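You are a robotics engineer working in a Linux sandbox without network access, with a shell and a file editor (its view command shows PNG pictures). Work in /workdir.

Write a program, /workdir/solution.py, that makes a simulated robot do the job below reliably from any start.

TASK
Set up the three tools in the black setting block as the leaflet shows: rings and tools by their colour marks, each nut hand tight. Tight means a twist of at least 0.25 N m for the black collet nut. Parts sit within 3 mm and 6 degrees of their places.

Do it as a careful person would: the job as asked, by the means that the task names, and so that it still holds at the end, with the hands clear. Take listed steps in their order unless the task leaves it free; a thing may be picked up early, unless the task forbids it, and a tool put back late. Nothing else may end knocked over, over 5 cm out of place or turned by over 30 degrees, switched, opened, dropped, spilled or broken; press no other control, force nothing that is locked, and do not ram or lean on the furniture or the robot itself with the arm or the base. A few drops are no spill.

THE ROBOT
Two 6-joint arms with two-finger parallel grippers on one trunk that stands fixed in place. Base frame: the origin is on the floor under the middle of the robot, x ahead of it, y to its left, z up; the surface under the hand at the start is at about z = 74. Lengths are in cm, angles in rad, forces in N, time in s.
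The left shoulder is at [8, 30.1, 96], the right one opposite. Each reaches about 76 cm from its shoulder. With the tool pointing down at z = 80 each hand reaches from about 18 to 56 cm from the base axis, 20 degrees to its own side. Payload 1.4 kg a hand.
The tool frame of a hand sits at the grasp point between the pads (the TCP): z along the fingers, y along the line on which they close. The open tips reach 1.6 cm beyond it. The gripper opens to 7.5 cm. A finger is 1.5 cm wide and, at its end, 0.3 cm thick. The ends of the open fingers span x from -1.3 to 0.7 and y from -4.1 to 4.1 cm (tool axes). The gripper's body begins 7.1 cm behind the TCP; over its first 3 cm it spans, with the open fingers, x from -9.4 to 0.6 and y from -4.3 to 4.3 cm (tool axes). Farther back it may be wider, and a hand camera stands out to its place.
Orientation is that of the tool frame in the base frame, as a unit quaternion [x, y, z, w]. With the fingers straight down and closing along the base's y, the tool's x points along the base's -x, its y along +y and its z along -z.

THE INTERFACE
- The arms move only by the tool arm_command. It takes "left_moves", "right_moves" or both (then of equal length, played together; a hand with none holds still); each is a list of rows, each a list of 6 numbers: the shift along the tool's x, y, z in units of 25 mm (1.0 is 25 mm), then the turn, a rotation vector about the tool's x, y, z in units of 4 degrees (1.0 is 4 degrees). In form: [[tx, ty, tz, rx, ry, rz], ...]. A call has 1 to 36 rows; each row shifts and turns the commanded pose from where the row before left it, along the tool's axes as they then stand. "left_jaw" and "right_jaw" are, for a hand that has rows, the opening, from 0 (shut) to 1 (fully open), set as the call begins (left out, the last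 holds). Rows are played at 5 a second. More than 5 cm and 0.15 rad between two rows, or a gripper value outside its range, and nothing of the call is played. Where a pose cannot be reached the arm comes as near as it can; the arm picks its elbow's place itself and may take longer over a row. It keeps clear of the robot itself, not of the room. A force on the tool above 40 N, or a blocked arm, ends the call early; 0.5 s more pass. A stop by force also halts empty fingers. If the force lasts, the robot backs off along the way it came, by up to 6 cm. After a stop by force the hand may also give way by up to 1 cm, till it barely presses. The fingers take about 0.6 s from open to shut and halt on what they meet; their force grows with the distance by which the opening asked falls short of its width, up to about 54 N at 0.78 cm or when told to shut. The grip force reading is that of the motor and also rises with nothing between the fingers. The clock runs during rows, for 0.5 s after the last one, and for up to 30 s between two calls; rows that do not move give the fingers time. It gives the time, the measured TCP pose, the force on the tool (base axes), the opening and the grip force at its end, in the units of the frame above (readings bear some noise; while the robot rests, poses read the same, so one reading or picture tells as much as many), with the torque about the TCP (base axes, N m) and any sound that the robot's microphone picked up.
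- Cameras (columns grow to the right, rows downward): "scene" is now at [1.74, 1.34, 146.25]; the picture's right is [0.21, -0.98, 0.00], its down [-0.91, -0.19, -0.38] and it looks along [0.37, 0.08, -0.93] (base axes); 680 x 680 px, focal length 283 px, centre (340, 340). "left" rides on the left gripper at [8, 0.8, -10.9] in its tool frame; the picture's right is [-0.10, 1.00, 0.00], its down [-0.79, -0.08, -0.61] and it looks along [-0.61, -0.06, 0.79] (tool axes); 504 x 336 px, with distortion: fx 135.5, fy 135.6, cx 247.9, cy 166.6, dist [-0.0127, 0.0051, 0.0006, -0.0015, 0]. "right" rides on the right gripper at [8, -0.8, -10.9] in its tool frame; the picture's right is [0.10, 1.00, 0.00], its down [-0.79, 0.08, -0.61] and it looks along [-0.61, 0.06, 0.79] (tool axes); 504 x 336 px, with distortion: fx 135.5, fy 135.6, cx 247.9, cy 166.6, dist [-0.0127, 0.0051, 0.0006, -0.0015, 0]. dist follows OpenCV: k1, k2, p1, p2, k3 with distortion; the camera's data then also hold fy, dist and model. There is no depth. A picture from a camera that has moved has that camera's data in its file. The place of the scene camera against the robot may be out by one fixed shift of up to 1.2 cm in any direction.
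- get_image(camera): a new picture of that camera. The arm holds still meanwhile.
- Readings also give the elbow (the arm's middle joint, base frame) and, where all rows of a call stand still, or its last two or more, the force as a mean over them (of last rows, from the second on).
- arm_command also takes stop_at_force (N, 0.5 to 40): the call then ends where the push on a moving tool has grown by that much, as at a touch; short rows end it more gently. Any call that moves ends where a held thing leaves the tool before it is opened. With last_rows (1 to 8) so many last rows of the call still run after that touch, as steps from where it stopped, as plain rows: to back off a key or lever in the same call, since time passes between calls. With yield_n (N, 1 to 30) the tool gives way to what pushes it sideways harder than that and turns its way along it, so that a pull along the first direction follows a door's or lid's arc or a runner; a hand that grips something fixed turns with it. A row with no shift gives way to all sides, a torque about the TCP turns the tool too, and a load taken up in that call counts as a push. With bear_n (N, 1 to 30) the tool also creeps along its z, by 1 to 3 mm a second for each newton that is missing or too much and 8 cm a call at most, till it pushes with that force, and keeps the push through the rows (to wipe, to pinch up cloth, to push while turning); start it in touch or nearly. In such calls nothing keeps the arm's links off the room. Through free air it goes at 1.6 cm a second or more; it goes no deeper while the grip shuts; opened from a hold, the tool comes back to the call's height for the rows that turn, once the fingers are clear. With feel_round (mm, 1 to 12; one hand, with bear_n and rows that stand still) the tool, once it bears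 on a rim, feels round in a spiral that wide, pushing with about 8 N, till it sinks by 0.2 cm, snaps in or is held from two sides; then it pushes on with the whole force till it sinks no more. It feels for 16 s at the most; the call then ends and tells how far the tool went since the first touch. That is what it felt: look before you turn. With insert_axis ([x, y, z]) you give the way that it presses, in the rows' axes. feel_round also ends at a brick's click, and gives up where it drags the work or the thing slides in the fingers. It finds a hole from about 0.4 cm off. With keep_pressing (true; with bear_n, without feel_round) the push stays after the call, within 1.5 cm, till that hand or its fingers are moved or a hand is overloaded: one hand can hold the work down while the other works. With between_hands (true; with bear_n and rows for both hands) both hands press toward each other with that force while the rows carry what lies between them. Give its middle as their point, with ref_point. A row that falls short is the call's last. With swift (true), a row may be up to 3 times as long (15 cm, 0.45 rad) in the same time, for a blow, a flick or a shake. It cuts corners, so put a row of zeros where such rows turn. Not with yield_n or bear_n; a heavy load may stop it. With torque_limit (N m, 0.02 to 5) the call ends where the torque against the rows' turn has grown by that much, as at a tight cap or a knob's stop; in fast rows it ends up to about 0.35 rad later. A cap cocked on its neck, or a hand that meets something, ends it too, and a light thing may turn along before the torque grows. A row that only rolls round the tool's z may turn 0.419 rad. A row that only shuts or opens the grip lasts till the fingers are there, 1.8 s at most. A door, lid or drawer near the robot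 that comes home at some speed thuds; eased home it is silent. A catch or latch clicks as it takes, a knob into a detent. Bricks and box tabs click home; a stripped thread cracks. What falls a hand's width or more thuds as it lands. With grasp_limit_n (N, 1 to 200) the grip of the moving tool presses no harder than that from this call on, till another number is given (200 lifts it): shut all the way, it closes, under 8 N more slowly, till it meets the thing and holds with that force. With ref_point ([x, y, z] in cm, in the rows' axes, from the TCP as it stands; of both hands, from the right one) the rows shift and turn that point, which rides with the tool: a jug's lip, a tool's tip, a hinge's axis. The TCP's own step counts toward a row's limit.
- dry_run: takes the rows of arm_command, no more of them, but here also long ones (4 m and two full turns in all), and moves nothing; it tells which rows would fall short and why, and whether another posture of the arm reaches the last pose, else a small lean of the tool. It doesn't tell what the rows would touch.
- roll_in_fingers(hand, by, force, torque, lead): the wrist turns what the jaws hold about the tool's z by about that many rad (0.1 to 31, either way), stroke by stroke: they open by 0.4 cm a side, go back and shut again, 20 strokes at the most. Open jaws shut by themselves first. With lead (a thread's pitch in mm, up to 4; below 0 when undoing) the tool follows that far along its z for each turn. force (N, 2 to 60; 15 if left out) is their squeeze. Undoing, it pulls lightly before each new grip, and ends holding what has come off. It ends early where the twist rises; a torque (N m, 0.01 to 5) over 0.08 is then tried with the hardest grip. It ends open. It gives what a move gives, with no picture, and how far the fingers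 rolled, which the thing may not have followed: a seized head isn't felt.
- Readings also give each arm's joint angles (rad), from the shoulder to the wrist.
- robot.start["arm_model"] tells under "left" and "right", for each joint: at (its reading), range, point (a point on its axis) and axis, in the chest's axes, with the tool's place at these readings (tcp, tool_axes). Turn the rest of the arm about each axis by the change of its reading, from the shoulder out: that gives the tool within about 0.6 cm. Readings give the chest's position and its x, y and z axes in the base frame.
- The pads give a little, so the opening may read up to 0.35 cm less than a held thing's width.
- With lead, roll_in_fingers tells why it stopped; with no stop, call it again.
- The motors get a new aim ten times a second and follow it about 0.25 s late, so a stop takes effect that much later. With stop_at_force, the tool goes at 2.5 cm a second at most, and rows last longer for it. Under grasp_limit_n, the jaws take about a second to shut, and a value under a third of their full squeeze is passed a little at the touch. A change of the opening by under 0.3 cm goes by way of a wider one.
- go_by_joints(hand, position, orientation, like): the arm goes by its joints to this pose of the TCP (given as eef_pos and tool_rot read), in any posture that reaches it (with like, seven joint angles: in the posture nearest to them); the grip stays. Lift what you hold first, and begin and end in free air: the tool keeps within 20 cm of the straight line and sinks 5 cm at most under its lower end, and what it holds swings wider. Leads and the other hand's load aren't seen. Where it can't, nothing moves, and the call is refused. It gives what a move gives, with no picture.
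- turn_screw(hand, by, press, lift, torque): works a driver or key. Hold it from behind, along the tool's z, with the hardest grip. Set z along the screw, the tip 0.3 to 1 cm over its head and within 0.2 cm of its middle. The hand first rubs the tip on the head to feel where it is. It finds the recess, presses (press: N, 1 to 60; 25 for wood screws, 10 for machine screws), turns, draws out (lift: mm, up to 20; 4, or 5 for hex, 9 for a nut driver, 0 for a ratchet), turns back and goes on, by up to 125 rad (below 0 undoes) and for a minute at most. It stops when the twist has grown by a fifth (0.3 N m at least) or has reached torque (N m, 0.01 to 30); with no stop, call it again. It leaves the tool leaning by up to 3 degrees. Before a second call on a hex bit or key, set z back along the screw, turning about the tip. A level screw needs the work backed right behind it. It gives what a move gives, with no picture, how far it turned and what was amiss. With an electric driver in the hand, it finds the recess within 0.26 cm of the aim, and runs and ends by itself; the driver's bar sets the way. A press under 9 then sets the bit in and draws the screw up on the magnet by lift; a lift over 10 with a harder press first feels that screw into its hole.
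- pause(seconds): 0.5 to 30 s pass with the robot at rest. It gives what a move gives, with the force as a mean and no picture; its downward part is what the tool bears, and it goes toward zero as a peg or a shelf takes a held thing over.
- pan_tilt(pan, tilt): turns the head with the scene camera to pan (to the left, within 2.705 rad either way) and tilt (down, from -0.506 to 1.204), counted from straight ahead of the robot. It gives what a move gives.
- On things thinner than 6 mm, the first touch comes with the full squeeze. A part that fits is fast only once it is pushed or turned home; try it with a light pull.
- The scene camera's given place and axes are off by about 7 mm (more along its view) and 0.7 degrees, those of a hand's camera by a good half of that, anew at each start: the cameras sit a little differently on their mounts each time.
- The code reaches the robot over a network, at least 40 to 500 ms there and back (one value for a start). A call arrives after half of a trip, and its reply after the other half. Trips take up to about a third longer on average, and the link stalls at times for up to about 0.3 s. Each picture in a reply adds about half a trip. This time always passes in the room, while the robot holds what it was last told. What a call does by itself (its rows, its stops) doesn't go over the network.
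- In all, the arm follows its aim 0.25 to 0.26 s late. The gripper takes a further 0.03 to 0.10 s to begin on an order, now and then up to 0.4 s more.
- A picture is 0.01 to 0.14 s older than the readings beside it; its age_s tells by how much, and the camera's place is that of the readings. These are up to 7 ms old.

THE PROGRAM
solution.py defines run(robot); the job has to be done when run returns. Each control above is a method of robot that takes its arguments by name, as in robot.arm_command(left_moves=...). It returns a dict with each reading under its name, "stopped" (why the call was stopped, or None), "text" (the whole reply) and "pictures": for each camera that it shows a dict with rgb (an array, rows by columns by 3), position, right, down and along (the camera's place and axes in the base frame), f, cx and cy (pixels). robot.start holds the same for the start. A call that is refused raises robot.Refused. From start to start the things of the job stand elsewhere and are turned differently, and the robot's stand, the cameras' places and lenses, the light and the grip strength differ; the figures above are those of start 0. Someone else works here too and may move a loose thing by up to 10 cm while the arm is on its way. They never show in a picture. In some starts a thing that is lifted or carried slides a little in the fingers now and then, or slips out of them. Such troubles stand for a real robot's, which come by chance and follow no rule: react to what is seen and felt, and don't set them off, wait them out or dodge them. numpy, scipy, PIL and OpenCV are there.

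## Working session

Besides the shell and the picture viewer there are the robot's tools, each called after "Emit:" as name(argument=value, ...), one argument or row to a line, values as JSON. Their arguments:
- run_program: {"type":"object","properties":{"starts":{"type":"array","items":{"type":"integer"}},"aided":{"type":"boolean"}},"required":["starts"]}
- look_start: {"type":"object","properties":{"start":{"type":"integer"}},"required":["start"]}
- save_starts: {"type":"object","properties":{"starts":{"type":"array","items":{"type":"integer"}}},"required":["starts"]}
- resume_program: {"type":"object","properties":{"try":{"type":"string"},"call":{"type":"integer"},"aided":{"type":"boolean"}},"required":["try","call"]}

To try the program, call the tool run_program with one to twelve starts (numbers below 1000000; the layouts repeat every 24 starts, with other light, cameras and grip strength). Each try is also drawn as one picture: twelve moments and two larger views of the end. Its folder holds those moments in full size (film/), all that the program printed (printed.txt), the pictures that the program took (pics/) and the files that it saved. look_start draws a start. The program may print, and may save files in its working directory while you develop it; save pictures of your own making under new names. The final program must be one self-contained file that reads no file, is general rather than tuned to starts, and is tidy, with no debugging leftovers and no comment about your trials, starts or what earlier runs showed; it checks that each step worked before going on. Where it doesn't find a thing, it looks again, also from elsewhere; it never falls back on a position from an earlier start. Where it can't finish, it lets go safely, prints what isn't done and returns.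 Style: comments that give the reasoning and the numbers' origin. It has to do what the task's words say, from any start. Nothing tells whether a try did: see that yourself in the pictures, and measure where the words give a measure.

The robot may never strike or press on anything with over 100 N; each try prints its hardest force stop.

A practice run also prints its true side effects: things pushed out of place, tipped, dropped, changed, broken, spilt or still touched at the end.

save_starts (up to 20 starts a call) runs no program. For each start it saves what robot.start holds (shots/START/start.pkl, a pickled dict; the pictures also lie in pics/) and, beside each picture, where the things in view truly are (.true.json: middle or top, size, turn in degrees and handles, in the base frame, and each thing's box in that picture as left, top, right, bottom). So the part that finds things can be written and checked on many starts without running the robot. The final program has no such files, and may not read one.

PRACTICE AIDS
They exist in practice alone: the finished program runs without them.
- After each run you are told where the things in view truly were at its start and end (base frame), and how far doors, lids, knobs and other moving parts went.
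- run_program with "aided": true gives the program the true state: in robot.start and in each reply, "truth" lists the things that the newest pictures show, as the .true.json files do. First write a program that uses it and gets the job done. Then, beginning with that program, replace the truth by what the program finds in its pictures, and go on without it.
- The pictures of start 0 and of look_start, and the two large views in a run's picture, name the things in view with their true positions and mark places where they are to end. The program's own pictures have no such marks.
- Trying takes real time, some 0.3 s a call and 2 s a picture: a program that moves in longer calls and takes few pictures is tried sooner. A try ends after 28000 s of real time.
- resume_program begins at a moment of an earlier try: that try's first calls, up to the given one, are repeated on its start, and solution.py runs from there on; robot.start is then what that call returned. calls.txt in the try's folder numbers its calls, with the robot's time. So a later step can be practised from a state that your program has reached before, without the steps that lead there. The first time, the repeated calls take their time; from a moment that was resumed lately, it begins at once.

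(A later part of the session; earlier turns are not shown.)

```bash
cd /workdir && cat src/d_*.py
```

```text
# ---------------------------------------------------------------------------------------------
# The parts

MATERIALS = ("mirror", "grey", "dark", "gold") + COLOURS + ("wood",)
NOTHING = -1


def materials(shot):
    """How much each pixel looks like each material, 0 to 1. The bounds lie between the values that the
    surfaces show in balanced pictures: wood has a redness of 0.2 and a blueness of -0.28, steel 0.07 and -0.03,
    and paper differs from steel only by its lightness of 0.55. Upright steel mirrors the bench and has no look of its own."""
    def ramp(x, none, full):
        return np.clip((x - none) / (full - none), 0, 1)

    if shot.materials is None:
        rgb = np.log(shot.image + 0.06)
        light, red, blue = rgb.mean(axis=-1), rgb[..., 0] - rgb[..., 1], rgb[..., 2] - rgb[..., 1]
        warm = ramp(abs(red - 0.23), 0.3, 0.15)
        shot.materials = np.stack([
            np.zeros_like(light),
            ramp(abs(blue), 0.22, 0.09) * ramp(abs(red - 0.07), 0.25, 0.12) * ramp(light, -1.0, -0.5)
            * ramp(light, 0.5, 0.25),
            ramp(light, -0.3, -1.0) * ramp(abs(red - 0.12), 0.45, 0.3) * ramp(abs(blue + 0.15), 0.55, 0.35),
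            ramp(blue, -0.35, -0.6) * warm,
            ramp(red, 0.35, 0.7) * ramp(blue, -0.7, -0.4),
            ramp(blue, -0.45, -0.8) * warm,
            ramp(red, 0.0, -0.35) * ramp(blue, 0.0, -0.2),
            ramp(abs(blue + 0.3), 0.17, 0.09) * ramp(abs(red - 0.2), 0.12, 0.06) * ramp(light, -1.1, -0.7)], axis=-1)
    return shot.materials


class Shape:
    """A turned part. Its profile runs from the foot up the outside and down the bore, as (radius,
    height, material up to the next corner); it was measured in close pictures. `tip` is how far above
    the foot the fingertips end, `seat` the foot's height over the bench in its place, and `gates`
    the heights at which it may catch on the way there. `lying` is for a part that has toppled: the height
    of its foot's middle, the tilt of its axis, and how far from the foot its widest part can be gripped.
    `sure` is the evidence from which it counts as seen: between what it gives and what other things give."""

    FINE = 0.025

    def __init__(self, name, step, profile, width, tip, seat, gates, lying, sure,
                 weight=0.5, squeeze=40, colour=None, flats=np.inf):
        self.name, self.step, self.colour, self.flats, self.sure = name, step, colour, flats, sure
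        self.width, self.tip, self.seat, self.gates, self.lying = width, tip, seat, gates, lying
        self.weight, self.squeeze = weight, squeeze                     # N
        self.corners = np.array([corner[:2] for corner in profile])
        self.material = np.array([MATERIALS.index(corner[2]) for corner in profile] + [NOTHING])
        self.radius, self.height = self.corners.max(axis=0)
        self.opening = width + 2.0
        self.slim = self.height > 6 * width                             # these stand only in the tool stand
        self.hover = max(self.height - tip + 1.5, 3.5)                  # from this far up the fingers clear its top
        # The part's axis crosses the pads 0.7 cm from their ends, or 1.1 cm where the part is big enough.
        self.pad = np.array([-0.1, 0, 0.9 if self.height < 5 else 0.5])
        self.tips = np.array([(x, 0, z) for z, back, _ in FINGER[:3] for x in (0.6, -back)]) - self.pad
        self.sides = list(zip(self.corners, np.roll(self.corners, -1, axis=0)))
        self.normals = unit(np.array([(b[1] - a[1], a[0] - b[0]) for a, b in self.sides]))
        # The section as a picture: each cell inside holds the number of the nearest side.
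        grid = np.stack(np.meshgrid(np.arange(0, self.radius + 0.1, self.FINE),
                                    np.arange(0, self.height + 0.1, self.FINE)), axis=-1)
        inside = cv2.fillPoly(np.zeros(grid.shape[:2], np.uint8), [np.round(self.corners / self.FINE).astype(np.int32)], 1)
        away = [np.linalg.norm(a + np.clip((grid - a) @ (b - a) / np.sum((b - a) ** 2), 0.02, 0.98)[..., None] * (b - a)
                               - grid, axis=-1) + 9 * (a[0] == b[0] == 0) for a, b in self.sides]
        self.section = np.where(inside, np.argmin(away, axis=0), NOTHING)
        self.skin = np.vstack([self.circle(*(a + (b - a) * share), 0.35) for a, b in self.sides
                               for share in np.linspace(0, 1, int(np.linalg.norm(b - a) / 0.5) + 1, endpoint=False)])

    def grasp(self, heading, lean):
        """The tool's pose in the axes of the standing part."""
        R = attitude(heading, lean)
        return pose(R, np.multiply.outer(self.tip - (R[..., 2, :] @ self.tips.T).min(axis=-1), EZ) - R @ self.pad)

    def side_grasp(self, R):
        """The tool's pose in the axes of the lying part, given its axes there. The fingertips end on the bench at most."""
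        height, tilt, waist = self.lying
        up = about(1, np.radians(tilt))[2]
        lowest = height + waist * up[2] + (up @ R @ self.tips.T).min(axis=-1)
        return pose(R, waist * EZ - R @ self.pad + np.multiply.outer(np.maximum(0.05 - lowest, 0), up))

    def circle(self, r, z, spacing):
        P = r * ring_of(int(2 * np.pi * r / spacing) + 1) + z * EZ
        P[:, 1] = np.clip(P[:, 1], -self.flats, self.flats)
        return P

    def side_at(self, P):
        """The side nearest to each point that lies inside the part."""
        rows, columns = self.section.shape
        r = np.minimum(np.hypot(P[..., 0], P[..., 1]) / self.FINE + 0.5, columns - 1).astype(int)
        z = np.clip(P[..., 2] / self.FINE + 0.5, -1, rows - 1)
        side, across = np.where(z < 0, NOTHING, self.section[z.astype(int), r]), np.abs(P[..., 1]) - self.flats
        return np.where(across > 0, NOTHING, np.where(across > -0.06, np.minimum(side, 0), side))   # flats are as side 0

    def first_hit(self, eye, up, P):
        """Follow the rays from the eye through the points: the material that each meets, and how far past its point."""
        ray, reach = unit(P - eye), np.hypot(self.radius, self.height / 2)
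        depth = ((self.height / 2 * EZ - P) * ray).sum(axis=1)[:, None] + np.arange(-reach, reach, 0.06)
        sides = self.side_at((P[:, None] + depth[..., None] * ray[:, None]).astype(np.float32))
        rows, first = np.arange(len(P)), np.argmax(sides != NOTHING, axis=1)
        side, depth = sides[rows, first], depth[rows, first]
        return self.shown(side, P + depth[:, None] * ray, eye, up), np.where(side == NOTHING, np.inf, depth)

    def shown(self, sides, P, eye, up):
        """The material that these sides show at the points P. Steel that has toppled looks grey only
        where it mirrors the room above."""
        material = self.material[sides]
        if abs(up[2]) > 0.7:
            return material
        normal = self.normals[sides][..., :1] * unit(P * (1, 1, 0)) + self.normals[sides][..., 1:] * EZ
        view = unit(eye - P)
        facing = (normal * view).sum(axis=-1)
        return np.where((material == 0) | (material == 1), 2 * facing * (normal @ up) > view @ up, material)

    def edges(self, eye, up):
        """Points and directions of all rims and limbs, and of the bands of light on toppled steel."""
        for side, ((r0, z0), (r1, z1)) in enumerate(self.sides):
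            if r0 > 0.45:
                P = self.circle(r0, z0, 0.3)
                yield P, np.roll(P, -1, axis=0) - np.roll(P, 1, axis=0)
            if z1 - z0 < 0.45:
                continue
            cosine = (r0 + (r1 - r0) * (eye[2] - z0) / (z1 - z0)) / np.hypot(*eye[:2])
            ways = [about(2, np.arctan2(eye[1], eye[0]) + turn * np.arccos(cosine))[:, 0] for turn in (1, -1) if abs(cosine) < 1]
            round_about = ring_of(120)
            looks = self.shown(np.full(120, side), (r0 + r1) / 2 * round_about + (z0 + z1) / 2 * EZ, eye, up)
            for u in ways + list(round_about[looks != np.roll(looks, 1)]):
                if max(r0, r1) * abs(u[1]) < self.flats:
                    share = np.arange(0.15, z1 - z0 - 0.1, 0.25) / (z1 - z0)
                    yield (np.outer(r0 + (r1 - r0) * share, u) + np.outer(z0 + (z1 - z0) * share, EZ),
                           np.tile((r1 - r0) * u + (z1 - z0) * EZ, (len(share), 1)))

    def outline(self, T, shot):
        """The edges that the picture shows of the part at pose T, with the materials on their two sides."""
        eye, up = apply(inv(T), shot.C[:3, 3]), T[2, :3]
        P, along = map(np.vstack, zip(*self.edges(eye, up)))
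        out = unit(np.cross(along, P - eye))
        (a, depth_a), (b, depth_b) = self.first_hit(eye, up, P - 0.1 * out), self.first_hit(eye, up, P + 0.1 * out)
        swap = (depth_b < depth_a) & ((a == NOTHING) | (b != 0)) | (a == 0) & (b != NOTHING)
        a, b, out[swap] = np.where(swap, b, a), np.where(swap, a, b), -out[swap]
        ok = (a != b) & (np.minimum(depth_a, depth_b) > -0.7) & shot.sees(apply(T, P))
        outline = Outline()
        outline.add(P[ok], unit(along[ok]), out[ok], (0, 0, 0))
        return outline.placed(T), np.maximum(np.c_[a, b][ok], 0)


def tool(name, colour, head, width, lying):
    shank = [(0, 0, "mirror"), (0.58, 0, "mirror"), (0.58, 4.05, colour)]
    return Shape(name, "tool", shank + head, width, 5.5, 8.4, (11.8,), lying + (6.7,), 0.27, colour=colour)


SHAPES = [
    Shape("collet chuck", "chuck",
          [(0, 0, "mirror"), (2.2, 0, "mirror"), (2.3, 3.2, "mirror"), (3.12, 3.2, "mirror"), (3.15, 5.75, "grey"),
           (2.0, 5.8, "mirror"), (2.0, 8.1, "grey"), (1.57, 8.1, "grey"), (1.55, 9.75, "grey"), (1.22, 9.78, "dark"),
           (0.9, 7.4, "dark"), (0, 7.4, "dark")], 4.0, 6.05, 1.0, (4.0,), (2.9, 90, 4.5), 0.16, 6.6, 200, flats=2.65),
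    Shape("spring collet", "collet",
          [(0.55, 0, "mirror"), (0.9, 0, "mirror"), (1.25, 2.5, "mirror"), (1.2, 3.1, "grey"), (1.05, 3.4, "grey"),
           (0.58, 3.35, "dark")], 2.5, 2.05, 8.4, (10.8,), (0.85, 82, 2.9), 0.38),
    Shape("collet nut", "nut",
          [(1.6, 0, "dark"), (2.1, 0, "dark"), (2.1, 1.8, "dark"), (1.95, 1.85, "dark"), (1.87, 2.3, "dark"),
           (0.9, 2.3, "dark"), (0.9, 1.8, "dark"), (1.6, 1.8, "dark")], 4.2, 0.45, 10.75, (11.8,), (2.1, 90, 1.2), 0.31, 1.0),
    tool("twist drill", "red", [(0.58, 5.55, "gold"), (0.48, 11.1, "gold"), (0, 11.4, "gold")], 1.2, (0.58, 90)),
    tool("countersink", "yellow", [(0.58, 5.7, "dark"), (1.2, 6.1, "dark"), (1.25, 7.2, "dark"), (0, 8.5, "dark")],
         2.5, (0.55, 83)),
    tool("edge finder", "green", [(0.58, 5.65, "dark"), (0.85, 5.7, "dark"), (0.85, 8.6, "dark"), (0.2, 8.8, "mirror"),
                                  (0.2, 10.4, "mirror"), (0.4, 10.8, "mirror"), (0, 11.2, "mirror")], 1.7, (0.55, 87)),
] + [Shape(c + " ring", "ring", [(2.1, 0, c), (2.65, 0, c), (2.6, 1.36, c), (2.12, 1.4, c)],
           5.3, 0.2, 6.8, (10.8, 9.1), (2.65, 90, 0.7), 0.33, 0.1, 35, c) for c in COLOURS]
CHUCK, COLLET, NUT = SHAPES[:3]
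STEPS = ("chuck", "ring", "collet", "nut", "tool")                       # the leaflet's order


def evidence(shape, T, shots, nudges=np.zeros((1, 6))):
    """For each small move of the part about its middle: how well the two sides of its outline show the
    materials that they should (-1 to 1). Also the weight of what is in view."""
    middle, total, weight = apply(T, shape.height / 2 * EZ), np.zeros(len(nudges)), 0.0
    for shot in shots:
        sharpness = shot.focal[0] / np.linalg.norm(middle - shot.C[:3, 3])          # px per cm
        if sharpness < 2.5:
            continue
        outline, sides = shape.outline(T, shot)
        outline, sides = outline.keep(sides[:, 0] > 0), sides[sides[:, 0] > 0]
        if not len(sides):
            continue
        across = max(1.1, 0.16 * sharpness) * outline.drawn(shot)[1][:, None]
        uv = shot.project(outline.P[:, None] + nudges[:, 3:] + np.cross(nudges[:, :3], (outline.P - middle)[:, None]))
        step = sample(materials(shot), uv - across) - sample(materials(shot), uv + across)
        rows = np.arange(len(sides))
        g = (step[rows, :, sides[:, 0]] - step[rows, :, sides[:, 1]]) / (1 + (sides[:, 1:] > 0))
        total, weight = total + min(sharpness, 8) * g.sum(axis=0), weight + min(sharpness, 8) * len(g)
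    return total / max(weight, 60.0), weight


def moved(shape, T, x):
    """The pose after a turn x[:3] about the part's middle and a shift x[3:]."""
    half = pose(p=shape.height / 2 * EZ)
    return nudged(T @ half, x) @ inv(half)


def search(shape, T, shots, spread, rounds=(1.0, 0.35)):
    """The best of poses drawn round T, in narrowing rounds. The columns of `spread` are the ways the pose may be off."""
    draws = np.random.default_rng(1).uniform(-1.7, 1.7, (300, spread.shape[1]))
    draws[0] = 0
    for scale in rounds:
        nudges = scale * draws @ spread.T
        scores = evidence(shape, T, shots, nudges)[0]
        T = moved(shape, T, nudges[np.argmax(scores)])
    return T, scores.max()


def fit_part(shape, T, shots, spread, reaches=(3, 2, 2)):
    """Fit the outline to the pictures' edges. Returns the pose and the share of the points that lie on an edge."""
    x, information, share = np.zeros(spread.shape[1]), np.eye(spread.shape[1]), 0.0
    for reach in reaches:
        at, seen, count = moved(shape, T, spread @ x), [], 0
        for shot in shots:
            outline = shape.outline(at, shot)[0]
            if len(outline.P):
                index, found, normal = outline.match(shot, shot.C, reach)
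                seen.append((shot, apply(inv(at), outline.P[index]), found, normal))
                count += len(outline.P)
        if count < 10:
            return T, 0.0
        x, _, r = robust_fit(lambda v: np.concatenate([
            ((shot.project(apply(moved(shape, T, spread @ v), P)) - found) * normal).sum(axis=1)
            for shot, P, found, normal in seen]), x, np.zeros(len(x)), information, reach / 3, sigma=1.5)
        share = (np.abs(r) < 1.0).sum() / count
    return moved(shape, T, spread @ x), share


def freedom(**ways):
    """A `spread` from named ways in the base frame: turns rx, ry, rz (rad) and shifts x, y, z (cm)."""
    return np.array([size * np.eye(6)[("rx", "ry", "rz", "x", "y", "z").index(way)] for way, size in ways.items()]).T


def lies(T):
    return abs(T[2, 2]) < 0.7


def settled(shape, T, shots, doubt):
    """A resting part's pose, fitted from a guess that is off by about `doubt` (cm), and the evidence
    for it, counted so that 1 is enough."""
    ways = dict(x=doubt, y=doubt, rz=0.3 * doubt) if lies(T) else dict(x=doubt, y=doubt)
    T, score = search(shape, T, shots, freedom(**ways))
    if score > 0.7 * shape.sure:
        if shape is CHUCK and not lies(T):
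            turns = spun(T, np.radians(np.arange(-90, 90, 10)))
            T, ways["rz"] = max(turns, key=lambda U: evidence(shape, U, shots)[0][0]), 0.3
        T, share = fit_part(shape, T, shots, 0.6 * freedom(**ways))
        score = max(score, evidence(shape, T, shots)[0][0])
        if lies(T):                           # only the finer edges tell its head from its foot
            return T, (score + share) / 2 / max(shape.sure, 0.3)
    return T, score / shape.sure


def standing(shape, seat, shots):
    """How high a part stands over its seat, and the evidence that it is there at all."""
    T, score = search(shape, raised(seat, 1.0), shots, freedom(x=0.06, y=0.06, z=1.2), (1.0, 0.3))
    T = fit_part(shape, T, shots, freedom(x=0.05, y=0.05, z=0.3))[0]
    return T[2, 3] - seat[2, 3], max(score, evidence(shape, T, shots)[0][0])


def centred(hold):
    """A pose in tool axes as the closed pads leave it: the part's axis lies midway between them."""
    axis = hold[:3, 2] * (1, 0, 1)
    return pose(rot(np.cross(hold[:3, 2], axis / np.linalg.norm(axis))) @ hold[:3, :3], hold[:3, 3] * (1, 0, 1))


def in_hand(shape, T, hold, shot):
    """A held part's pose in the axes of the tool at T. One picture can't tell lower from nearer, but between
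    the pads a part only slides the way its weight pulls."""
    slides = np.outer(np.arange(0.4, 0.5 + 0.3 * shape.height, 0.1), np.r_[0, 0, 0, -EZ])
    slid = moved(shape, T @ hold, slides[np.argmax(evidence(shape, T @ hold, [shot], slides)[0])])
    closing = T[:3, 1]
    spread = np.c_[np.r_[0, 0, 0, 0.04 * np.cross(EZ, closing)], np.r_[0, 0, 0, 0.2 * EZ], np.r_[0.015 * closing, 0, 0, 0]]
    fits = [fit_part(shape, U, [shot], spread) for U in (T @ hold, slid)]
    scores = [evidence(shape, U, [shot])[0][0] + share for U, share in fits]
    has_slid = scores[1] > max(scores[0] + 0.35, 0.9)                   # a slide has to show clearly
    return inv(T) @ fits[int(has_slid)][0]
```

```bash
cd /workdir && cat src/e_*.py
```

```text
# ---------------------------------------------------------------------------------------------
# What stands on the bench

class Part:
    def __init__(self, shape, T):
        self.shape, self.T = shape, T
        self.place, self.home = None, False   # the colour of the place where it sits, and whether right down
        self.turned, self.tight = 0.0, False  # of a nut

    def sit(self, place, seat, height):
        """Pictures give the height to about 0.25 cm; parts that catch on the way stand 0.9 cm high or more."""
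        self.place, self.home = place, height < 0.55
        self.T = seat if self.home else raised(seat, height)

    @property
    def middle(self):
        return apply(self.T, self.shape.height / 2 * EZ)

    @property
    def done(self):
        return self.home and self.shape.colour in (None, self.place)


class Volume:
    """What the pictures show at each point of the space over the bench: the mean look of each material, and
    whether any of them sees bare wood through the point."""

    X, Y, Z, STEP = np.arange(21.0, 88.0, 0.5), np.arange(-72.0, 72.0, 0.5), np.arange(0.5, 12.0, 1.0), 0.5

    def __init__(self, shots):
        self.shots = shots
        P = np.stack(np.meshgrid(self.X, self.Y, TABLE + self.Z, indexing="ij"), axis=-1).astype(np.float32)
        total, count = np.zeros(P.shape[:3] + (len(MATERIALS),), np.float32), np.zeros(P.shape[:3], np.float32)
        bare = np.zeros(P.shape[:3], np.float32)
        for shot in shots:
            sharpness = shot.focal[0] / np.linalg.norm(P - shot.C[:3, 3], axis=-1)
            near = (sharpness > 2.3) & ((P - shot.C[:3, 3]) @ shot.C[:3, 2] > 1.0)
            uv = shot.project(P[near])
            weight, look = shot.open_at(uv) * sharpness[near], sample(materials(shot), uv)
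            total[near] += weight[:, None] * look
            count[near] += weight
            bare[near] = np.maximum(bare[near], look[:, -1] * (weight > 0))
        self.look = np.ascontiguousarray((total / np.maximum(count, 1.0)[..., None]).transpose(3, 2, 0, 1))
        self.covered = (count[..., 0] > 0) & ((bare[..., 0] < 0.5) | (self.look[-1, 0] < 0.2))

    def response(self, shape, rest):
        """For each place on the bench, how much more the part's surfaces show there than round about."""
        material, depth = shape.first_hit(apply(inv(rest), (-25, 0, TABLE + 60)), rest[2, :3], shape.skin)
        P, material = apply(rest, shape.skin[abs(depth) < 0.15]), material[abs(depth) < 0.15]
        total, kinds = 0.0, {kind for kind in material[material > 0] if np.mean(material == kind) > 0.08 * lies(rest)}
        for kind in kinds:
            level = np.clip(P[material == kind, 2] - TABLE, 0, len(self.Z) - 1).astype(int)
            cell = np.round(P[material == kind, :2] / self.STEP).astype(int) + 16
            for z in set(level):
                kernel = np.zeros((33, 33), np.float32)
                np.add.at(kernel, tuple(cell[level == z].T), 1 / len(level) / len(kinds))
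                total = total + cv2.filter2D(self.look[kind, z], -1, kernel)
        return total - cv2.GaussianBlur(total, (0, 0), 4.0)

    def proposals(self, shape, rests):
        """Poses at which the part may rest in one of these ways, the likeliest first."""
        responses = np.array([self.response(shape, rest) for rest in rests])
        best = responses.max(axis=0)
        peaks = np.argwhere((best == cv2.dilate(best, np.ones((7, 7)))) & (best > 0.03))
        return [shifted(rests[np.argmax(responses[:, i, j])], (self.X[i], self.Y[j], 0))
                for i, j in sorted(peaks, key=lambda peak: -best[tuple(peak)])]

    def nearest(self, point):
        """The five pictures that show this point best."""
        return sorted((shot for shot in self.shots if shot.sees(point[None])[0]),
                      key=lambda shot: np.linalg.norm(point - shot.C[:3, 3]) / shot.focal[0])[:5]


def rests(shape, toppled):
    """Poses over the origin in which the part can rest on the bench."""
    if not toppled:
        return [pose(p=(TABLE + 0.5 * shape.slim) * EZ)]                # the tool stand's holes have a floor
    height, tilt, _ = shape.lying
    turned = attitude(np.radians(np.arange(0, 360, 22.5)), np.radians(180 - tilt))
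    return [pose(R, (TABLE + height) * EZ - shape.height / 2 * R[:, 2] * (1, 1, 0)) for R in turned]


CELL, CORNER = 0.4, np.array([10.0, -85.0])
GRID = np.mgrid[CORNER[0]:95:CELL, CORNER[1]:85:CELL, 0:1][..., 0].transpose(1, 2, 0)


def cells(P):
    index = np.clip(np.round((P[..., :2] - CORNER) / CELL), 0, np.subtract(GRID.shape[:2], 1)).astype(int)
    return index[..., 0], index[..., 1]


class Space:
    """Distances from what stands on the bench, given its heights: one plan view for each level."""

    LEVELS = np.r_[0:7:0.5, 7:21:1.0, 21:28:2.0].astype(np.float32)

    def __init__(self, height):
        self.away = CELL * np.dstack([cv2.distanceTransform(np.uint8(height <= low), cv2.DIST_L2, 5).clip(0, 99)
                                      for low in self.LEVELS[:-1]])

    def gap(self, T, balls):
        """The least clearance of these balls at each tool pose. Fingers may come 1 cm nearer to the bare bench."""
        P = apply(T, balls[:, :3]).astype(np.float32)
        z = P[..., 2] - TABLE
        squares = self.away[cells(P)] ** 2 + np.maximum(z[..., None] - self.LEVELS[1:], 0) ** 2
        return (np.minimum(np.sqrt(squares.min(axis=-1)), z + (balls[:, 3] < 0.9)) - balls[:, 3]).min(axis=-1)


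class Bench:
    def __init__(self, origin):
        self.origin, self.parts = origin, []
        self.misses = []                      # parts that weren't there when the hand came for them
        self.fixed, self.clutter, self.first_clutter = None, None, None  # heights, as plan views

    def seat(self, shape, colour):
        """A part's pose in its place. The chuck's flats face the lugs, which stand ahead of and behind the bore."""
        return pose(about(2, np.pi / 2), self.origin + (0, BORE_Y[colour], shape.seat))

    def stack(self, colour):
        return sorted((part for part in self.parts if part.place == colour), key=lambda part: STEPS.index(part.shape.step))

    def has(self, step, colour):
        return any(part.shape.step == step and part.done for part in self.stack(colour))

    def outline(self, eye):
        return bench_outline(self.origin, eye, [colour for colour in COLOURS if not self.stack(colour)])

    def furniture(self, shots):
        """Heights of the block, the leaflet, the leaflets of the work places on either side, and the robot's trunk."""
        def sheet(depth):
            return np.clip(depth * 26.5 / 14.6 + 0.5, 0, 26.5)

        leaflet = slide(leaflet_outline(), shots, self.origin + (11, 0, 0), (7, 12), np.radians(np.arange(-7.5, 8, 2.5)))
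        x, y, _ = np.moveaxis(GRID - self.origin, -1, 0)
        depth, across, _ = np.moveaxis(apply(inv(leaflet), GRID), -1, 0)
        block, lugs = (abs(x) < 4.1) & (abs(y) < 14.5), (abs(x) > 2.4) & (abs((y + 5) % 10 - 5) < 1.9)
        return np.max([1.5 * ((abs(x) < 4.9) & (abs(y) < 16.5)), block * (4.0 + 1.4 * lugs),
                       sheet(depth) * (abs(across) < 21.2) * (depth < 19.5), sheet(x - 12) * (abs(y) > 54),
                       30.0 * (GRID[..., 0] < 14.5) * (abs(GRID[..., 1]) < 22)], axis=0)

    def heights(self, parts):
        height = np.zeros(GRID.shape[:2], np.float32)
        for part in parts:
            P = apply(part.T, part.shape.skin)
            np.maximum.at(height, cells(P), P[:, 2] - TABLE)
        return cv2.morphologyEx(height, cv2.MORPH_CLOSE, np.ones((3, 3)))

    def space(self, without=(), built=False):
        """The room without these parts; `built`: as it will be once the chucks have their nuts on."""
        parts = [part for part in self.parts if part not in without]
        parts += [Part(shape, self.seat(shape, colour)) for shape in (CHUCK, NUT) for colour in COLOURS if built]
        return Space(np.max([self.fixed, self.clutter, self.heights(parts)], axis=0))

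    def candidates(self, volume, shape, toppled):
        """The proposals in free places at which a part's outline fits, each with a rating. Parts rate 1.4 or more."""
        taken, found = np.maximum(self.fixed, self.heights(self.parts)), []
        taken = taken if toppled else cv2.dilate(taken, np.ones((3, 3)))
        if self.first_clutter is not None:    # the neighbours' things, and the stand, which may hold tools
            taken += cv2.dilate(np.uint8(self.first_clutter > 3), np.ones((7, 7)))
            taken += toppled * cv2.dilate(self.first_clutter, np.ones((3, 3)))
        for T in volume.proposals(shape, rests(shape, toppled)):
            middle = apply(T, shape.height / 2 * EZ)
            if taken[cells(middle)] or not -24.5 < middle[0] - self.origin[0] < 33:
                continue
            ways_round = [T, moved(shape, T, np.r_[np.pi * EZ, 0, 0, 0])] if toppled else [T]
            found.append(max((settled(shape, U, volume.nearest(middle), 0.45) for U in ways_round), key=lambda fit: fit[1]))
            enough = sum(score > 1.15 for _, score in found) >= self.lacking(shape)
            if len(found) >= (3 + 2 * self.lacking(shape) if enough else 30):
                break
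        return [(score - self.doubt(Part(shape, T)), T) for T, score in found if score > 1]

    def doubt(self, part):
        """By how much a fit is rated down. The tapes and what lies beyond them give the best false fits, few
        parts topple, and what has misled before is likely to do so again."""
        misses = sum(miss.shape is part.shape and np.linalg.norm(miss.middle - part.middle) < 3 for miss in self.misses)
        return 0.5 * (abs(part.T[1, 3] - self.origin[1]) > 37.5) + 0.3 * lies(part.T) + 0.4 * misses

    def miss(self, part):
        self.parts.remove(part)
        self.misses.append(part)

    def adopt(self, shape, candidates, least=-np.inf):
        """Take the best of these for the lacking parts of a shape, where no other part is."""
        for rating, T in sorted(candidates, key=lambda candidate: -candidate[0]):
            new = Part(shape, T)
            if rating > least and self.lacking(shape) and not any(
                    np.linalg.norm((new.middle - part.middle)[:2]) < 0.6 * (shape.radius + part.shape.radius) for part in self.parts):
                self.parts.append(new)

    def find_seated(self, volume, shape):
        """Look for a part on top of the places that are ready for it."""
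        for colour in COLOURS:
            seat = self.seat(shape, colour)
            if self.lacking(shape) and len(self.stack(colour)) == STEPS.index(shape.step):
                height, score = standing(shape, seat, volume.nearest(apply(seat, shape.height / 2 * EZ)))
                if score > max(0.8 * shape.sure, 0.22):
                    self.parts.append(Part(shape, seat))
                    self.parts[-1].sit(colour, seat, height)

    def lacking(self, shape):
        return (1 if shape.colour else 3) - sum(part.shape is shape for part in self.parts)

    def take_in(self, shots):
        """Find the loose parts, first where they are thought to be, and whatever else lies about."""
        if self.fixed is None:
            self.fixed = self.furniture(shots[::2])
        volume, loose = Volume(shots), [part for part in self.parts if not part.place]
        for part in loose:
            part.T, score = settled(part.shape, part.T, volume.nearest(part.middle), 0.3)
            if score < 1.15:
                self.parts.remove(part)
        first, shapes, standing_ones = self.first_clutter is None, sorted(SHAPES, key=lambda s: -s.height * s.radius), {}
        for shape in filter(self.lacking, shapes):
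            standing_ones[shape] = self.candidates(volume, shape, toppled=False)
            self.adopt(shape, standing_ones[shape], -np.inf if first else 1.25)
        for shape in filter(self.lacking, shapes):                      # in the course of the work, parts may topple
            self.find_seated(volume, shape)
            if self.lacking(shape) and not first:
                self.adopt(shape, standing_ones[shape] + self.candidates(volume, shape, toppled=True))
        self.clutter = self.unexplained(volume)
        self.first_clutter = self.clutter if first else self.first_clutter

    def unexplained(self, volume):
        """The heights of whatever else hides the wood. Between the tapes the tool stand, 3 cm high, is the
        tallest; the neighbouring work places have parts of up to 6.2 cm."""
        at = (GRID[..., :2] - (volume.X[0], volume.Y[0]))[..., ::-1] / volume.STEP
        covered = cv2.remap(np.uint8(volume.covered), at.astype(np.float32), None, cv2.INTER_NEAREST) > 0
        known = np.maximum(self.fixed, self.heights(part for part in self.parts if lies(part.T) or not part.shape.slim))
        x, y, _ = np.moveaxis(GRID - self.origin, -1, 0)
        covered &= (cv2.dilate(known, np.ones((5, 5))) == 0) & (abs(abs(y) - 41) > 1.5) & (x > -23)
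        return cv2.morphologyEx(np.uint8(covered), cv2.MORPH_OPEN, np.ones((2, 2))) * np.where(abs(y) < 41, 3.0, 6.5)
```

```bash
cd /workdir && cat src/f_*.py; cat src/dev_log.py src/dev_x.py
```

```text
# ---------------------------------------------------------------------------------------------
# Choosing grasps and ways

LEANS = np.radians(np.r_[0, 10, 18, 25, 30:66:3])
HEADINGS = np.radians(np.arange(-180, 180, 10))
CARRY_GAP = 2.2                               # cm; the tool strays by about 1 cm on the way


def clearance(arm, q, balls, space):
    """How far the hand's balls and the forearm, 9 cm thick at the most, are from other things in each posture."""
    forearm = space.gap(pose(p=arm.forearm(q)), np.array([[0, 0, 0, 4.5]]))
    return np.minimum(space.gap(arm.roughly(q), balls), forearm.min(axis=0))


def strain(arm, T, rise, space, opening):
    """A cost for each tool pose, also to be reached from `rise` above. It grows near the joints' ends, with a
    bent wrist and near other things. It is infinite where the pose can't be had or one finger is below the other."""
    level, costs = abs(T[..., 2, 1]) < 0.08, np.full(T.shape[:-2], np.inf)
    T = T[level]
    q = arm.joints(T)
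    room = np.minimum(leeway(q), leeway(arm.joints(raised(T, rise))) + 0.03)
    gap = np.full(room.shape, -9.0)
    gap[room > 0.06] = clearance(arm, q[room > 0.06], hand_balls(arm.hand, opening), space)
    cost = (6 * np.maximum(0.35 - room, 0) + 4 * np.maximum(1.4 - gap, 0) ** 2
            + 0.5 * (q[..., 4] - np.pi / 2) ** 2 + 0.1 * q[..., 5] ** 2)
    costs[level] = np.where(gap > -0.4, cost, np.inf)                  # the balls are oversize by that much
    return costs


def spins(shape):
    """The turns about its axis that leave a part the same, in steps of HEADINGS."""
    return (0, len(HEADINGS) // 2) if shape is CHUCK else range(len(HEADINGS))


def rise_over(shape, goal):
    """How high over its goal a part is brought before it is lowered."""
    return max(shape.gates[0] - shape.seat + 1.8, shape.hover) if goal[2, 3] > TABLE + 0.7 else shape.hover


def skewed(shape, T, skew):
    """A lying part's pose once pads that close askew have turned it about its waist."""
    waist = pose(p=shape.lying[2] * EZ)
    return nudged(T @ waist, np.r_[skew * EZ, 0, 0, 0]) @ inv(waist)


class Move:
    """One carry of a part: with which arm and grasp, to which pose, and to which colour's place (None: the bench)."""

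    def __init__(self, cost, part, arm, grasp, goal, place):
        self.cost, self.part, self.arm, self.grasp, self.goal, self.place = cost, part, arm, grasp, goal, place
        self.skew, self.opening = 0.0, part.shape.opening
        self.widths = (part.shape.width - 0.5 * (part.shape is COLLET), part.shape.width)      # a collet tapers

    def grip(self):
        """The tool's pose at the part."""
        return skewed(self.part.shape, self.part.T, self.skew) @ self.grasp


def cheapest(moves):
    return min(moves, key=lambda move: move.cost)


class Planner:
    """Rates the ways of taking one part from pose to pose, in the room that the other things leave.
    Its tables have an entry for each arm and grasp; the last axis runs round the part in steps of HEADINGS."""

    STOPOVER = 5.0                            # the cost of setting the part down and taking it anew

    def __init__(self, bench, arms, part):
        self.bench, self.arms, self.part, self.shape = bench, arms, part, part.shape
        self.grasps, self.spaces = self.all_grasps(), {}
        self.from_here = self.taking(part.T, part.place)
        for costs, arm in zip(self.from_here, arms):                    # what has failed is tried another way
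            for G in arm.failed:
                costs += 2.0 * (np.abs(part.T @ self.grasps - G)[..., :3, :] < (0.45, 0.45, 0.45, 2.5)).all(axis=(-1, -2))

    def all_grasps(self):
        return self.shape.grasp(HEADINGS, LEANS[:, None])

    def space(self, place):
        if place not in self.spaces:
            self.spaces[place] = self.bench.space([self.part] + (self.bench.stack(place) if place else []))
        return self.spaces[place]

    def table(self, T, space, rise, opening=None):
        """The strain of each arm and grasp, with the part at T."""
        return np.array([strain(arm, T @ self.grasps, rise, space, opening or self.shape.opening) for arm in self.arms])

    def taking(self, T, place):
        """At a lean of some 20 degrees the camera has both the part and the block in view. The more the
        hand leans, the more a heavy part bends the wrist."""
        return self.table(T, self.space(place), self.shape.hover) + (1 + self.shape.weight / 4) * (LEANS[:, None] - 0.35) ** 2

    def putting(self, T, place):
        """The strain at the best of the spins that the goal allows."""
        table = self.table(T, self.space(place), rise_over(self.shape, T))
        return np.min([np.roll(table, k, axis=-1) for k in spins(self.shape)], axis=0) + self.brink(T[0, 3])

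    def move(self, costs, goal, place):
        arm, lean, heading = np.unravel_index(np.argmin(costs), costs.shape)
        return Move(costs.min(), self.part, self.arms[arm], self.grasps[lean, heading], goal, place)

    def brink(self, x):
        """A cost for places within 12 cm of the bench's front edge, over which a part that topples may roll."""
        return 0.18 * np.maximum(self.bench.origin[0] - 12.5 - x, 0)

    def on_bench(self, poses, radius):
        """These poses (given over the origin), at up to eight free patches of that radius before the block."""
        x, y, _ = np.moveaxis(GRID, -1, 0)
        free = self.space(None).away[..., 0] * (x > self.bench.origin[0] + radius - 22) * (x < self.bench.origin[0])
        for k in range(8):
            at = np.unravel_index(np.argmax(np.minimum(free, radius + 4) - 0.06 * abs(y) - self.brink(x)), free.shape)
            if k == 0 or free[at] > radius + 2:
                yield from ((shifted(T, GRID[at]), None) for T in poses)
            free = free * (np.linalg.norm(GRID - GRID[at], axis=-1) > 6)

    def stood_up(self, turns):
        return self.on_bench(pose(about(2, np.radians(turns)), TABLE * EZ), self.shape.radius)

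    def laid_down(self):
        return self.on_bench(rests(self.shape, toppled=True), max(self.shape.radius, self.shape.height / 2))

    def ends(self, colour):
        """The poses and places that this planner's grasps can take the part to."""
        return [(self.bench.seat(self.shape, colour), colour)]

    def stopovers(self):
        """Where the part can wait for another grasp: on the bench, or, a tool, in an empty chuck."""
        if self.shape.step == "tool":
            yield from ((self.bench.seat(self.shape, colour), colour) for colour in COLOURS
                        if any(part.shape is NUT for part in self.bench.stack(colour)[-1:]))
        if not self.shape.slim:
            yield from self.stood_up([0, 60, -60] if self.shape is CHUCK else [0])

    def detour(self, colour):
        """The best move to a stopover on the way to this colour's place."""
        last = np.min([self.putting(*end) for end in self.ends(colour)], axis=0)
        moves = [self.move(last + np.inf, None, None)]
        for T, place in self.stopovers():
            costs = self.from_here + self.putting(T, place) + self.STOPOVER
            if place != colour and costs.min() < cheapest(moves).cost:
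                moves.append(self.move(costs + (self.taking(T, place) + last).min(), T, place))
        return cheapest(moves)

    def toward(self, colour):
        """The next move toward this colour's place."""
        direct = cheapest(self.move(self.from_here + self.putting(*end), *end) for end in self.ends(colour))
        return direct if direct.cost < self.STOPOVER + 1 else cheapest([direct, self.detour(colour)])

    def walled_in(self):
        """Whether the chucks, once set up, will be in the way of taking this part."""
        now, later = (self.table(self.part.T, self.bench.space([self.part], built), self.shape.hover) for built in (False, True))
        return later.min() > now.min() + 3


class Righter(Planner):
    """For a part that lies on its side. It is taken across its waist and stood up by turning the hand; where
    the wrist can't turn that way, it is first laid down another way round. The pads may close askew and
    turn it as they do."""

    SLANTS = np.radians(np.tile(np.arange(40, 141, 10), 2))             # of the fingers against the part's axis
    SKEWS = np.radians([0, 15, -15, 30, -30, 45, -45])

    def __init__(self, bench, arms, part):
        super().__init__(bench, arms, part)
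        self.here = self.askew(part.T)

    def all_grasps(self):
        either_way = about(2, np.repeat((0, np.pi), len(self.SLANTS) // 2))     # the camera toward its foot or its head
        return pose(about(2, HEADINGS)) @ self.shape.side_grasp(attitude(0.0, self.SLANTS) @ either_way)[:, None]

    def span(self, skew):
        """The opening at which the fingers, 1.8 cm wide there, just pass the part."""
        return 2 * self.shape.radius / np.cos(skew) + 1.8 * np.tan(abs(skew))

    def askew(self, T):
        return np.array([self.table(skewed(self.shape, T, skew), self.space(None), self.shape.hover, min(self.span(skew) + 1.6, OPEN))
                         + 3 * skew ** 2 for skew in self.SKEWS if self.span(skew) < OPEN - 1.1])

    def taking(self, T, place):
        return self.askew(T).min(axis=0)

    def putting(self, T, place):
        steep = np.where(self.SLANTS < 1.6, 4 * np.maximum(self.SLANTS - 1.05, 0) ** 2, np.inf)
        return super().putting(T, place) + (0 if lies(T) else steep[:, None])

    def move(self, costs, goal, place):
        move, shape = super().move(costs, goal, place), self.shape
        move.skew = self.SKEWS[np.argmin(self.here.reshape(len(self.here), -1)[:, np.argmin(costs)])]
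        move.opening, move.widths = min(self.span(move.skew) + 1.6, OPEN), (2 * min(shape.radius, shape.flats), 2 * shape.radius)
        return move

    def ends(self, colour):
        """A chuck is stood on the bench first: the fingers would meet the lugs, and its flats have yet to be seen."""
        return list(self.stood_up(np.arange(-90, 90, 30))) if self.shape is CHUCK else super().ends(colour)

    def stopovers(self):
        return self.laid_down()


class Tipper(Planner):
    """For a part that stands on its head: it is taken like a standing one, and laid on its side."""

    def all_grasps(self):
        return pose(about(1, np.pi), self.shape.height * EZ) @ super().all_grasps()

    def ends(self, colour):
        return list(self.laid_down())

    def stopovers(self):
        return ()


def planner_for(bench, arms, part):
    return (Righter if lies(part.T) else Planner if part.T[2, 2] > 0 else Tipper)(bench, arms, part)


def next_move(bench, arms, step):
    """The move to make next in this step of the leaflet, or None when the step is done."""
    todo = [colour for colour in COLOURS if not bench.has(step, colour)]
    if not todo:
        return None
    empty = [colour for colour in COLOURS if not bench.stack(colour)]
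    if empty:                                 # what stands behind the block is fetched while it still can be
        for part in sorted(bench.parts, key=lambda part: part.shape is CHUCK):
            planner = planner_for(bench, arms, part) if not part.place and part.T[0, 3] > bench.origin[0] else None
            if planner and planner.walled_in():
                move = cheapest(map(planner.toward, empty)) if part.shape is CHUCK else planner.detour(part.shape.colour or "yellow")
                if np.isfinite(move.cost):
                    return move
    planners = [planner_for(bench, arms, part) for part in bench.parts if part.shape.step == step and not part.done]
    moves = {(i, j): planner.toward(colour) for i, planner in enumerate(planners)
             for j, colour in enumerate(todo)
             if planner.shape.colour in (None, colour) and all(part.done or part is planner.part for part in bench.stack(colour))}
    costs = np.full((len(planners), len(todo)), 999.0)
    for pair, move in moves.items():
        costs[pair] = min(move.cost, 99)
    shared_out = [moves[pair] for pair in zip(*linear_sum_assignment(costs)) if costs[pair] < 99]
    if not shared_out:
        raise Trouble("no %s in sight and reach for the %s place" % (step, todo[0]))
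    # A tool that has to wait in another's chuck goes first, and on from there at once.
    return min(shared_out, key=lambda move: move.cost - 50 * any(
        place not in (None, move.part.shape.colour or place) for place in (move.place, move.part.place)))


def paced(arm, vias):
    """Rows of readings through the vias: at most 3.2 cm and 0.1 rad a row, with corners and ends rounded off."""
    rows = [vias[0]] * 5
    for a, b in zip(vias, vias[1:]):
        T = arm.roughly(np.linspace(a, b, 9))
        way = np.linalg.norm(np.diff(T[:, :3, 3], axis=0), axis=1).max()
        turn = np.linalg.norm(rotvec(T[1:, :3, :3] @ T[:-1, :3, :3].swapaxes(1, 2)), axis=1).max()
        rows += list(np.linspace(a, b, int(np.ceil(max(8 * way / 3.2, 8 * turn / 0.1, np.abs(b - a).max() / 0.13))) + 1)[1:])
    rows = np.array(rows + [vias[-1]] * 4)
    return sum(weight * rows[k:len(rows) - 4 + k] for k, weight in enumerate((0.1, 0.25, 0.3, 0.25, 0.1)))[1:]


def drawn_in(arm, T, inward=0.0, room=0.1):
    """The posture for a pose that is drawn toward the shoulder by `inward`, or further till it leaves the
    joints that much room. None where that can't be had."""
    toward = (SHOULDER[arm.hand] - T[:3, 3]) * (1, 1, 0)
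    options = arm.joints(shifted(T, np.outer(inward + np.arange(0, 14, 1.0), toward / np.linalg.norm(toward))))
    good = leeway(options) > room
    return options[np.argmax(good)] if good.any() else None


def lifted(arm, q, height, inward):
    """The posture with the tool brought up to this height and drawn in; q itself where that can't be had."""
    T = arm.roughly(q)
    higher = drawn_in(arm, raised(T, max(height - T[2, 3], 0)), inward, min(0.1, leeway(q) - 0.01))
    return q if higher is None else higher


def lowest_way(arm, start, goal, space, balls):
    """The vias of the lowest way up, across and down between two postures that keeps clear. Near its ends,
    where things may be closer anyway, the clearance only has to grow. None where there is no such way."""
    lowest, best = min(arm.roughly(start)[2, 3], arm.roughly(goal)[2, 3]), (-1.0, None)
    for inward in (0, 7, 15):
        for height in np.arange(lowest, max(112, lowest + 1), 2.0):
            vias = [start, lifted(arm, start, height, inward), lifted(arm, goal, height, inward), goal]
            rows = np.vstack([start, paced(arm, vias)])
            q = np.linspace(rows[:-1], rows[1:], 3, axis=1).reshape(-1, 6)
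            gap, P = clearance(arm, q, balls, space), arm.roughly(q)[:, :3, 3]
            wanted = np.minimum(*(gap[k] - 0.4 + 0.25 * np.linalg.norm(P - P[k], axis=1) for k in (0, -1)))
            spare = (gap - np.minimum(wanted, CARRY_GAP)).min()
            if spare >= 0:
                return vias
            best = max(best, (spare, vias), key=lambda way: way[0])
    return best[1]


def find_way(arm, goal, space, balls):
    """Rows from the arm's posture to the goal posture. The farther a part falls, the farther it bounces, so it
    is carried low, and raised only beside its goal."""
    start, G = arm.wanted, arm.roughly(goal)
    ways, low = [lowest_way(arm, start, goal, space, balls)], arm.roughly(start)[2, 3]
    for beside in 11.0 * ring_of(8)[2:7] if arm.part else ():
        q = arm.joints(shifted(G, beside + np.outer(np.arange(low - G[2, 3], 3.0, 2.0), EZ)))
        q = q[leeway(q) > 0.1]
        for stage in q[clearance(arm, q, balls, space) > CARRY_GAP + 0.4][:1] if len(q) else ():
            there, on = lowest_way(arm, start, stage, space, balls), lowest_way(arm, stage, goal, space, balls)
            if there and on:                  # both end over the stage, so there is no need to go down to it
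                ways.append(there[:3] + on[1:])
    ways = [paced(arm, vias) for vias in ways if vias]
    if not ways:
        raise Trouble("no clear way for the %s arm" % arm.hand)
    return min(ways, key=lambda rows: np.sum((arm.roughly(rows)[:, 2, 3] - min(low, G[2, 3]) + 3.0) ** 2))


def best_stroke(arms, foot, space, leans):
    """The arm, the lean, and the first and last heading with which a nut can be turned furthest at a time."""
    strokes = []
    for arm in arms:
        grips = shifted(NUT.grasp(HEADINGS, leans[:, None]), foot)
        for lean, costs in zip(leans, strain(arm, grips, 0.5, space, NUT.opening)):
            for k in range(len(HEADINGS)):
                n = int(np.cumprod(costs[k:k + 19] < 2.6).sum())
                if n > 3:
                    strokes.append((n - 2 * costs[k:k + n].mean(), arm, lean, HEADINGS[k + n - 1], HEADINGS[k]))
    if not strokes:
        raise Trouble("no arm can turn the nut")
    return max(strokes, key=lambda stroke: stroke[0])[1:]

import pickle as _pk, time as _tm
class Rec:
    """development only: records every call"""
    def __init__(s, robot):
        s._r = robot; s.start = robot.start; s.Refused = robot.Refused; s.n = 0; s.truth = None
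        s._f = open('log.pkl', 'wb'); s._put('start', {}, robot.start)
    def _put(s, name, k, r):
        s.truth = r.get('truth') or s.truth
        r = dict(r); r.pop('text', None) if name in ('get_image',) else None
        r['pictures'] = {c: {a: b for a, b in p.items() if a != 'rgb'} for c, p in r.get('pictures', {}).items()}
        _pk.dump((s.n, name, k, r), s._f); s._f.flush()
    def note(s, **k):
        _pk.dump((s.n, 'note', k, {}), s._f); s._f.flush()
    def __getattr__(s, name):
        def f(**k):
            s.n += 1
            r = getattr(s._r, name)(**k); s._put(name, k, r); return r
        return f

# ---- development only
import traceback as _tb, time as _time, resource as _res
np.set_printoptions(precision=2,suppress=True,linewidth=200)
_out=open('out.txt','w'); _print=print
def print(*a): _out.write(' '.join(map(str,a))+'\n'); _out.flush()
def _snap(o): return np.array([49.5+5*round((o[0]-49.5)/5),3.9+5*round((o[1]-3.9)/5),74.])
_NAMES={'collet chuck':'bare collet chuck','collet nut':'black collet nut',**{c+' ring':c+' marker ring' for c in COLOURS}}
_J=None
def _truth(shape,T):
    off=_snap(_J.bench.origin)-_J.bench.origin; c=apply(T,shape.height/2*EZ)+off
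    L=[t for t in (_J.robot.truth or []) if t['name']==_NAMES.get(shape.name,shape.name)]
    if not L: return 'no truth'
    t=min(L,key=lambda t:np.linalg.norm(t['centre']-c))
    return 'true-est %s tilt %s/%.0f'%(t['centre']-c,t['tilt'],np.degrees(np.arccos(np.clip(T[2,2],-1,1))))+(' dyaw %.0f'%((t['yaw']-np.degrees(np.arctan2(T[1,0],T[0,0]))+90)%180-90) if shape is CHUCK else '')
def _say(*a): print('%4d %6.1f'%(_J.robot.n,_J.reply['time']),*a)
def _wrap(owner,name,before=None,after=None):
    f=getattr(owner,name) if owner else globals()[name]
    def g(*a,**k):
        if before: before(*a,**k)
        r=f(*a,**k)
        if after: after(r,*a,**k)
        return r
    setattr(owner,name,g) if owner else globals().__setitem__(name,g)
_in=[]
def _ck(job):
    _pk.dump(dict(arms=job.arms,bench=job.bench,shapes=SHAPES),_Slim(open('ck_%d.pkl'%job.robot.n,'wb')))
def _state(job): return dict(arms=[dict(vars(a),part=job.bench.parts.index(a.part) if a.part else None) for a in job.arms],origin=job.bench.origin,fixed=job.bench.fixed.astype('f2'),clutter=job.bench.clutter.astype('f2'),first=job.bench.first_clutter.astype('f2'),parts=[dict(vars(p),shape=p.shape.name) for p in job.bench.parts])
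def _ck(job):
    import gzip
    with gzip.open('ck_%d.pkl'%job.robot.n,'wb') as f: _pk.dump(_state(job),f)
def restore(robot,run,n):
    import gzip
    d=_pk.load(gzip.open('/workdir/runs/%s/ck_%d.pkl'%(run,n))); job=Job.__new__(Job); job.robot=robot; job.reply=robot.start
    job.bench=Bench(d['origin']); job.bench.fixed,job.bench.clutter=d['fixed'].astype('f4'),d['clutter'].astype('f4'); job.bench.first_clutter=d.get('first',d['clutter']).astype('f4')
    for v in d['parts']:
        p=Part(None,None); vars(p).update(v); p.shape=next(s for s in SHAPES if s.name==v['shape']); job.bench.parts.append(p)
    job.arms=[]
    for v in d['arms']:
        a=Arm.__new__(Arm); a.failed=[]; a.given_mount=v['mount']; vars(a).update(v); a.part=None if v['part'] is None else job.bench.parts[v['part']]; job.arms.append(a)
    globals()['_J']=job; return job
def _init(r,job,robot): globals()['_J']=job
_wrap(Job,'__init__',after=_init)
def _f0(job,m):
    _ck(job); _in[:]=['fetch']; G=m.grip()
    _say('FETCH',m.part.shape.name,m.part.T[:3,3],m.arm.hand,'lean %.0f head %.0f cost %.1f ->'%(np.degrees(np.arccos(-G[2,2])),np.degrees(np.arctan2(-G[0,1],G[1,1])),m.cost),m.place or m.goal[:2,3],'' if m.part.T[2,2]>.7 else 'NOTE toppled skew %.0f slant %.0f goal up %.1f'%(np.degrees(m.skew),np.degrees(np.arccos(-m.grasp[2,2])),m.goal[2,2]))
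def _f1(r,job,m):
    _in[:]=[]; _say('  lifted' if r else '  replan','op %.2f'%m.arm.opening,_truth(m.part.shape,m.arm.true()@m.arm.hold) if r else '')
_wrap(Job,'fetch',_f0,_f1)
_wrap(None,'settled',after=lambda r,shape,T,shots,doubt:_in==['fetch'] and _say('  seen score %.2f moved'%r[1],r[0][:3,3]-T[:3,3],_truth(shape,r[0])))
_wrap(None,'in_hand',after=lambda r,shape,T,hold,shot:_say('  inhand d',difference(T@r,T@hold)[3:],_truth(shape,T@r)))
_wrap(Job,'lower',lambda job,arm,goal,place:(_ck(job),_in.__setitem__(slice(None),['lower',goal])),lambda r,*a:(_in.clear(),r or _say('  NOTE lower failed')))
def _g1(r,job,arm,*goals,**k):
    if _in[:1]==['lower'] and k.get('step')==.6:
        T=arm.true()@arm.hold; _say('    down cmd %.2f foot'%((goals[-1]@arm.hold)[2,3]-_in[1][2,3]),T[:3,3]-_in[1][:3,3],'F',np.array(job.reply[arm.hand+'_wrist_force']),_truth(arm.part.shape,T))
    if _in==['fetch'] and len(goals)==2: _say('    at grasp',difference(arm.true(),goals[-1])[3:])
_wrap(Job,'go',after=_g1)
_n=[0]
_wrap(Job,'creep',lambda job,*a:_n.__setitem__(0,job.robot.n),lambda r,job,arm,T,tol=9:tol<9 and _say('    crept %d'%(job.robot.n-_n[0]),difference(arm.true(),T)[3:]))
def _p1(r,job,arm,shape):
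    p=_in.pop(); _say('  PUT',_truth(p.shape,p.T)) if p else _say('  NOTE inverted, opening %.2f'%job._op)
_wrap(Job,'let_go',lambda job,arm,shape:(_in.__setitem__(slice(None),[arm.part]),setattr(job,'_op',arm.opening)),_p1)
_wrap(None,'standing',after=lambda r,shape,seat,shots:(len(shots)==1 or r[1]>.15) and _say('  standing' if len(shots)==1 else '  NOTE standing',shape.name,'dz %.2f score %.2f'%r))
def _pl(r,job,routes,jaw=None,free=True,**k):
    job.robot.note(arms={a.hand:dict(way=a.way,q=a.q,T=a.true(),hold=a.hold,held=a.part and a.part.shape.name,theta=a.theta,bias=a.bias,play=a.play,wanted=a.wanted,aim=a.aim) for a in routes},origin=job.bench and job.bench.origin,free=free)
    t=job.reply['text']; x=[l for l in t.split('\n') if l and not l.startswith(('stops so','time','left_','right_','chest','head','left joints','right joints'))]
    if x: _say('  ##',' | '.join(x))
    if _in==['tighten'] and not free:
        a=list(routes)[0]; _say('    turn Mz %.2f op %.2f head %.0f F'%(job.reply[a.hand+'_ft_torque'][2],a.opening,np.degrees(np.arctan2(-a.true()[0,1],a.true()[1,1]))),np.array(job.reply[a.hand+'_wrist_force']),_truth(NUT,raised(a.true(),-1.9)))
_wrap(Job,'play',after=_pl)
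_wrap(Job,'tighten',lambda job,nut:(_ck(job),_in.__setitem__(slice(None),['tighten']),_say('TIGHTEN',nut.place)),lambda r,job,nut:(_in.clear(),_say('  TIGHT after %.0f'%np.degrees(nut.turned),_truth(NUT,nut.T))))
_wrap(None,'best_stroke',after=lambda r,*a:_say('  stroke',r[0].hand,np.degrees(r[1:])))
_wrap(Job,'withdraw',lambda job:(_in.clear(),_ck(job) if job.bench and job.bench.fixed is not None else 0,_say('WITHDRAW',job.reply['text'].split('\n')[-1][:100],[(t['name'],t['centre'],t['tilt']) for t in (job.robot.truth or []) if t.get('tilt',0)>8])))
def _s1(r,job,*a):
    B=job.bench; _say('SURVEY origin',B.origin,'lacking',[s.name for s in SHAPES if B.lacking(s)],'lying',[(p.shape.name,p.T[:3,3]) for p in B.parts if p.T[2,2]<.9],'cpu %.0f mem %d'%(_time.process_time(),_res.getrusage(0).ru_maxrss/1000))
_wrap(Job,'survey',after=_s1)
def _l1(shot,job,arm,again=True): job.robot.note(parts=[(p.shape.name,p.T,p.place) for p in job.bench.parts],C=shot.C,T=arm.true(),hand=arm.hand,opening=arm.opening,origin=job.bench.origin,hold=arm.hold if arm.part else None,held=arm.part.shape.name if arm.part else None)
_wrap(Job,'look',after=_l1)
_wrap(Job,'locate',after=lambda r,job,shot,prior:(r[2]<.5 or np.linalg.norm(r[0][3:])>.5 and len(job.bench.parts)) and _say('    locate share %.2f'%r[2],r[0][3:],np.degrees(r[0][:3])))
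_run=run
def run(robot):
    try: _run(Rec(robot))
    except Exception: print(_tb.format_exc()); _print('CRASH'); return
    _J and _say('END cpu %.0f mem %d'%(_time.process_time(),_res.getrusage(0).ru_maxrss/1000)); _print('ended')
```

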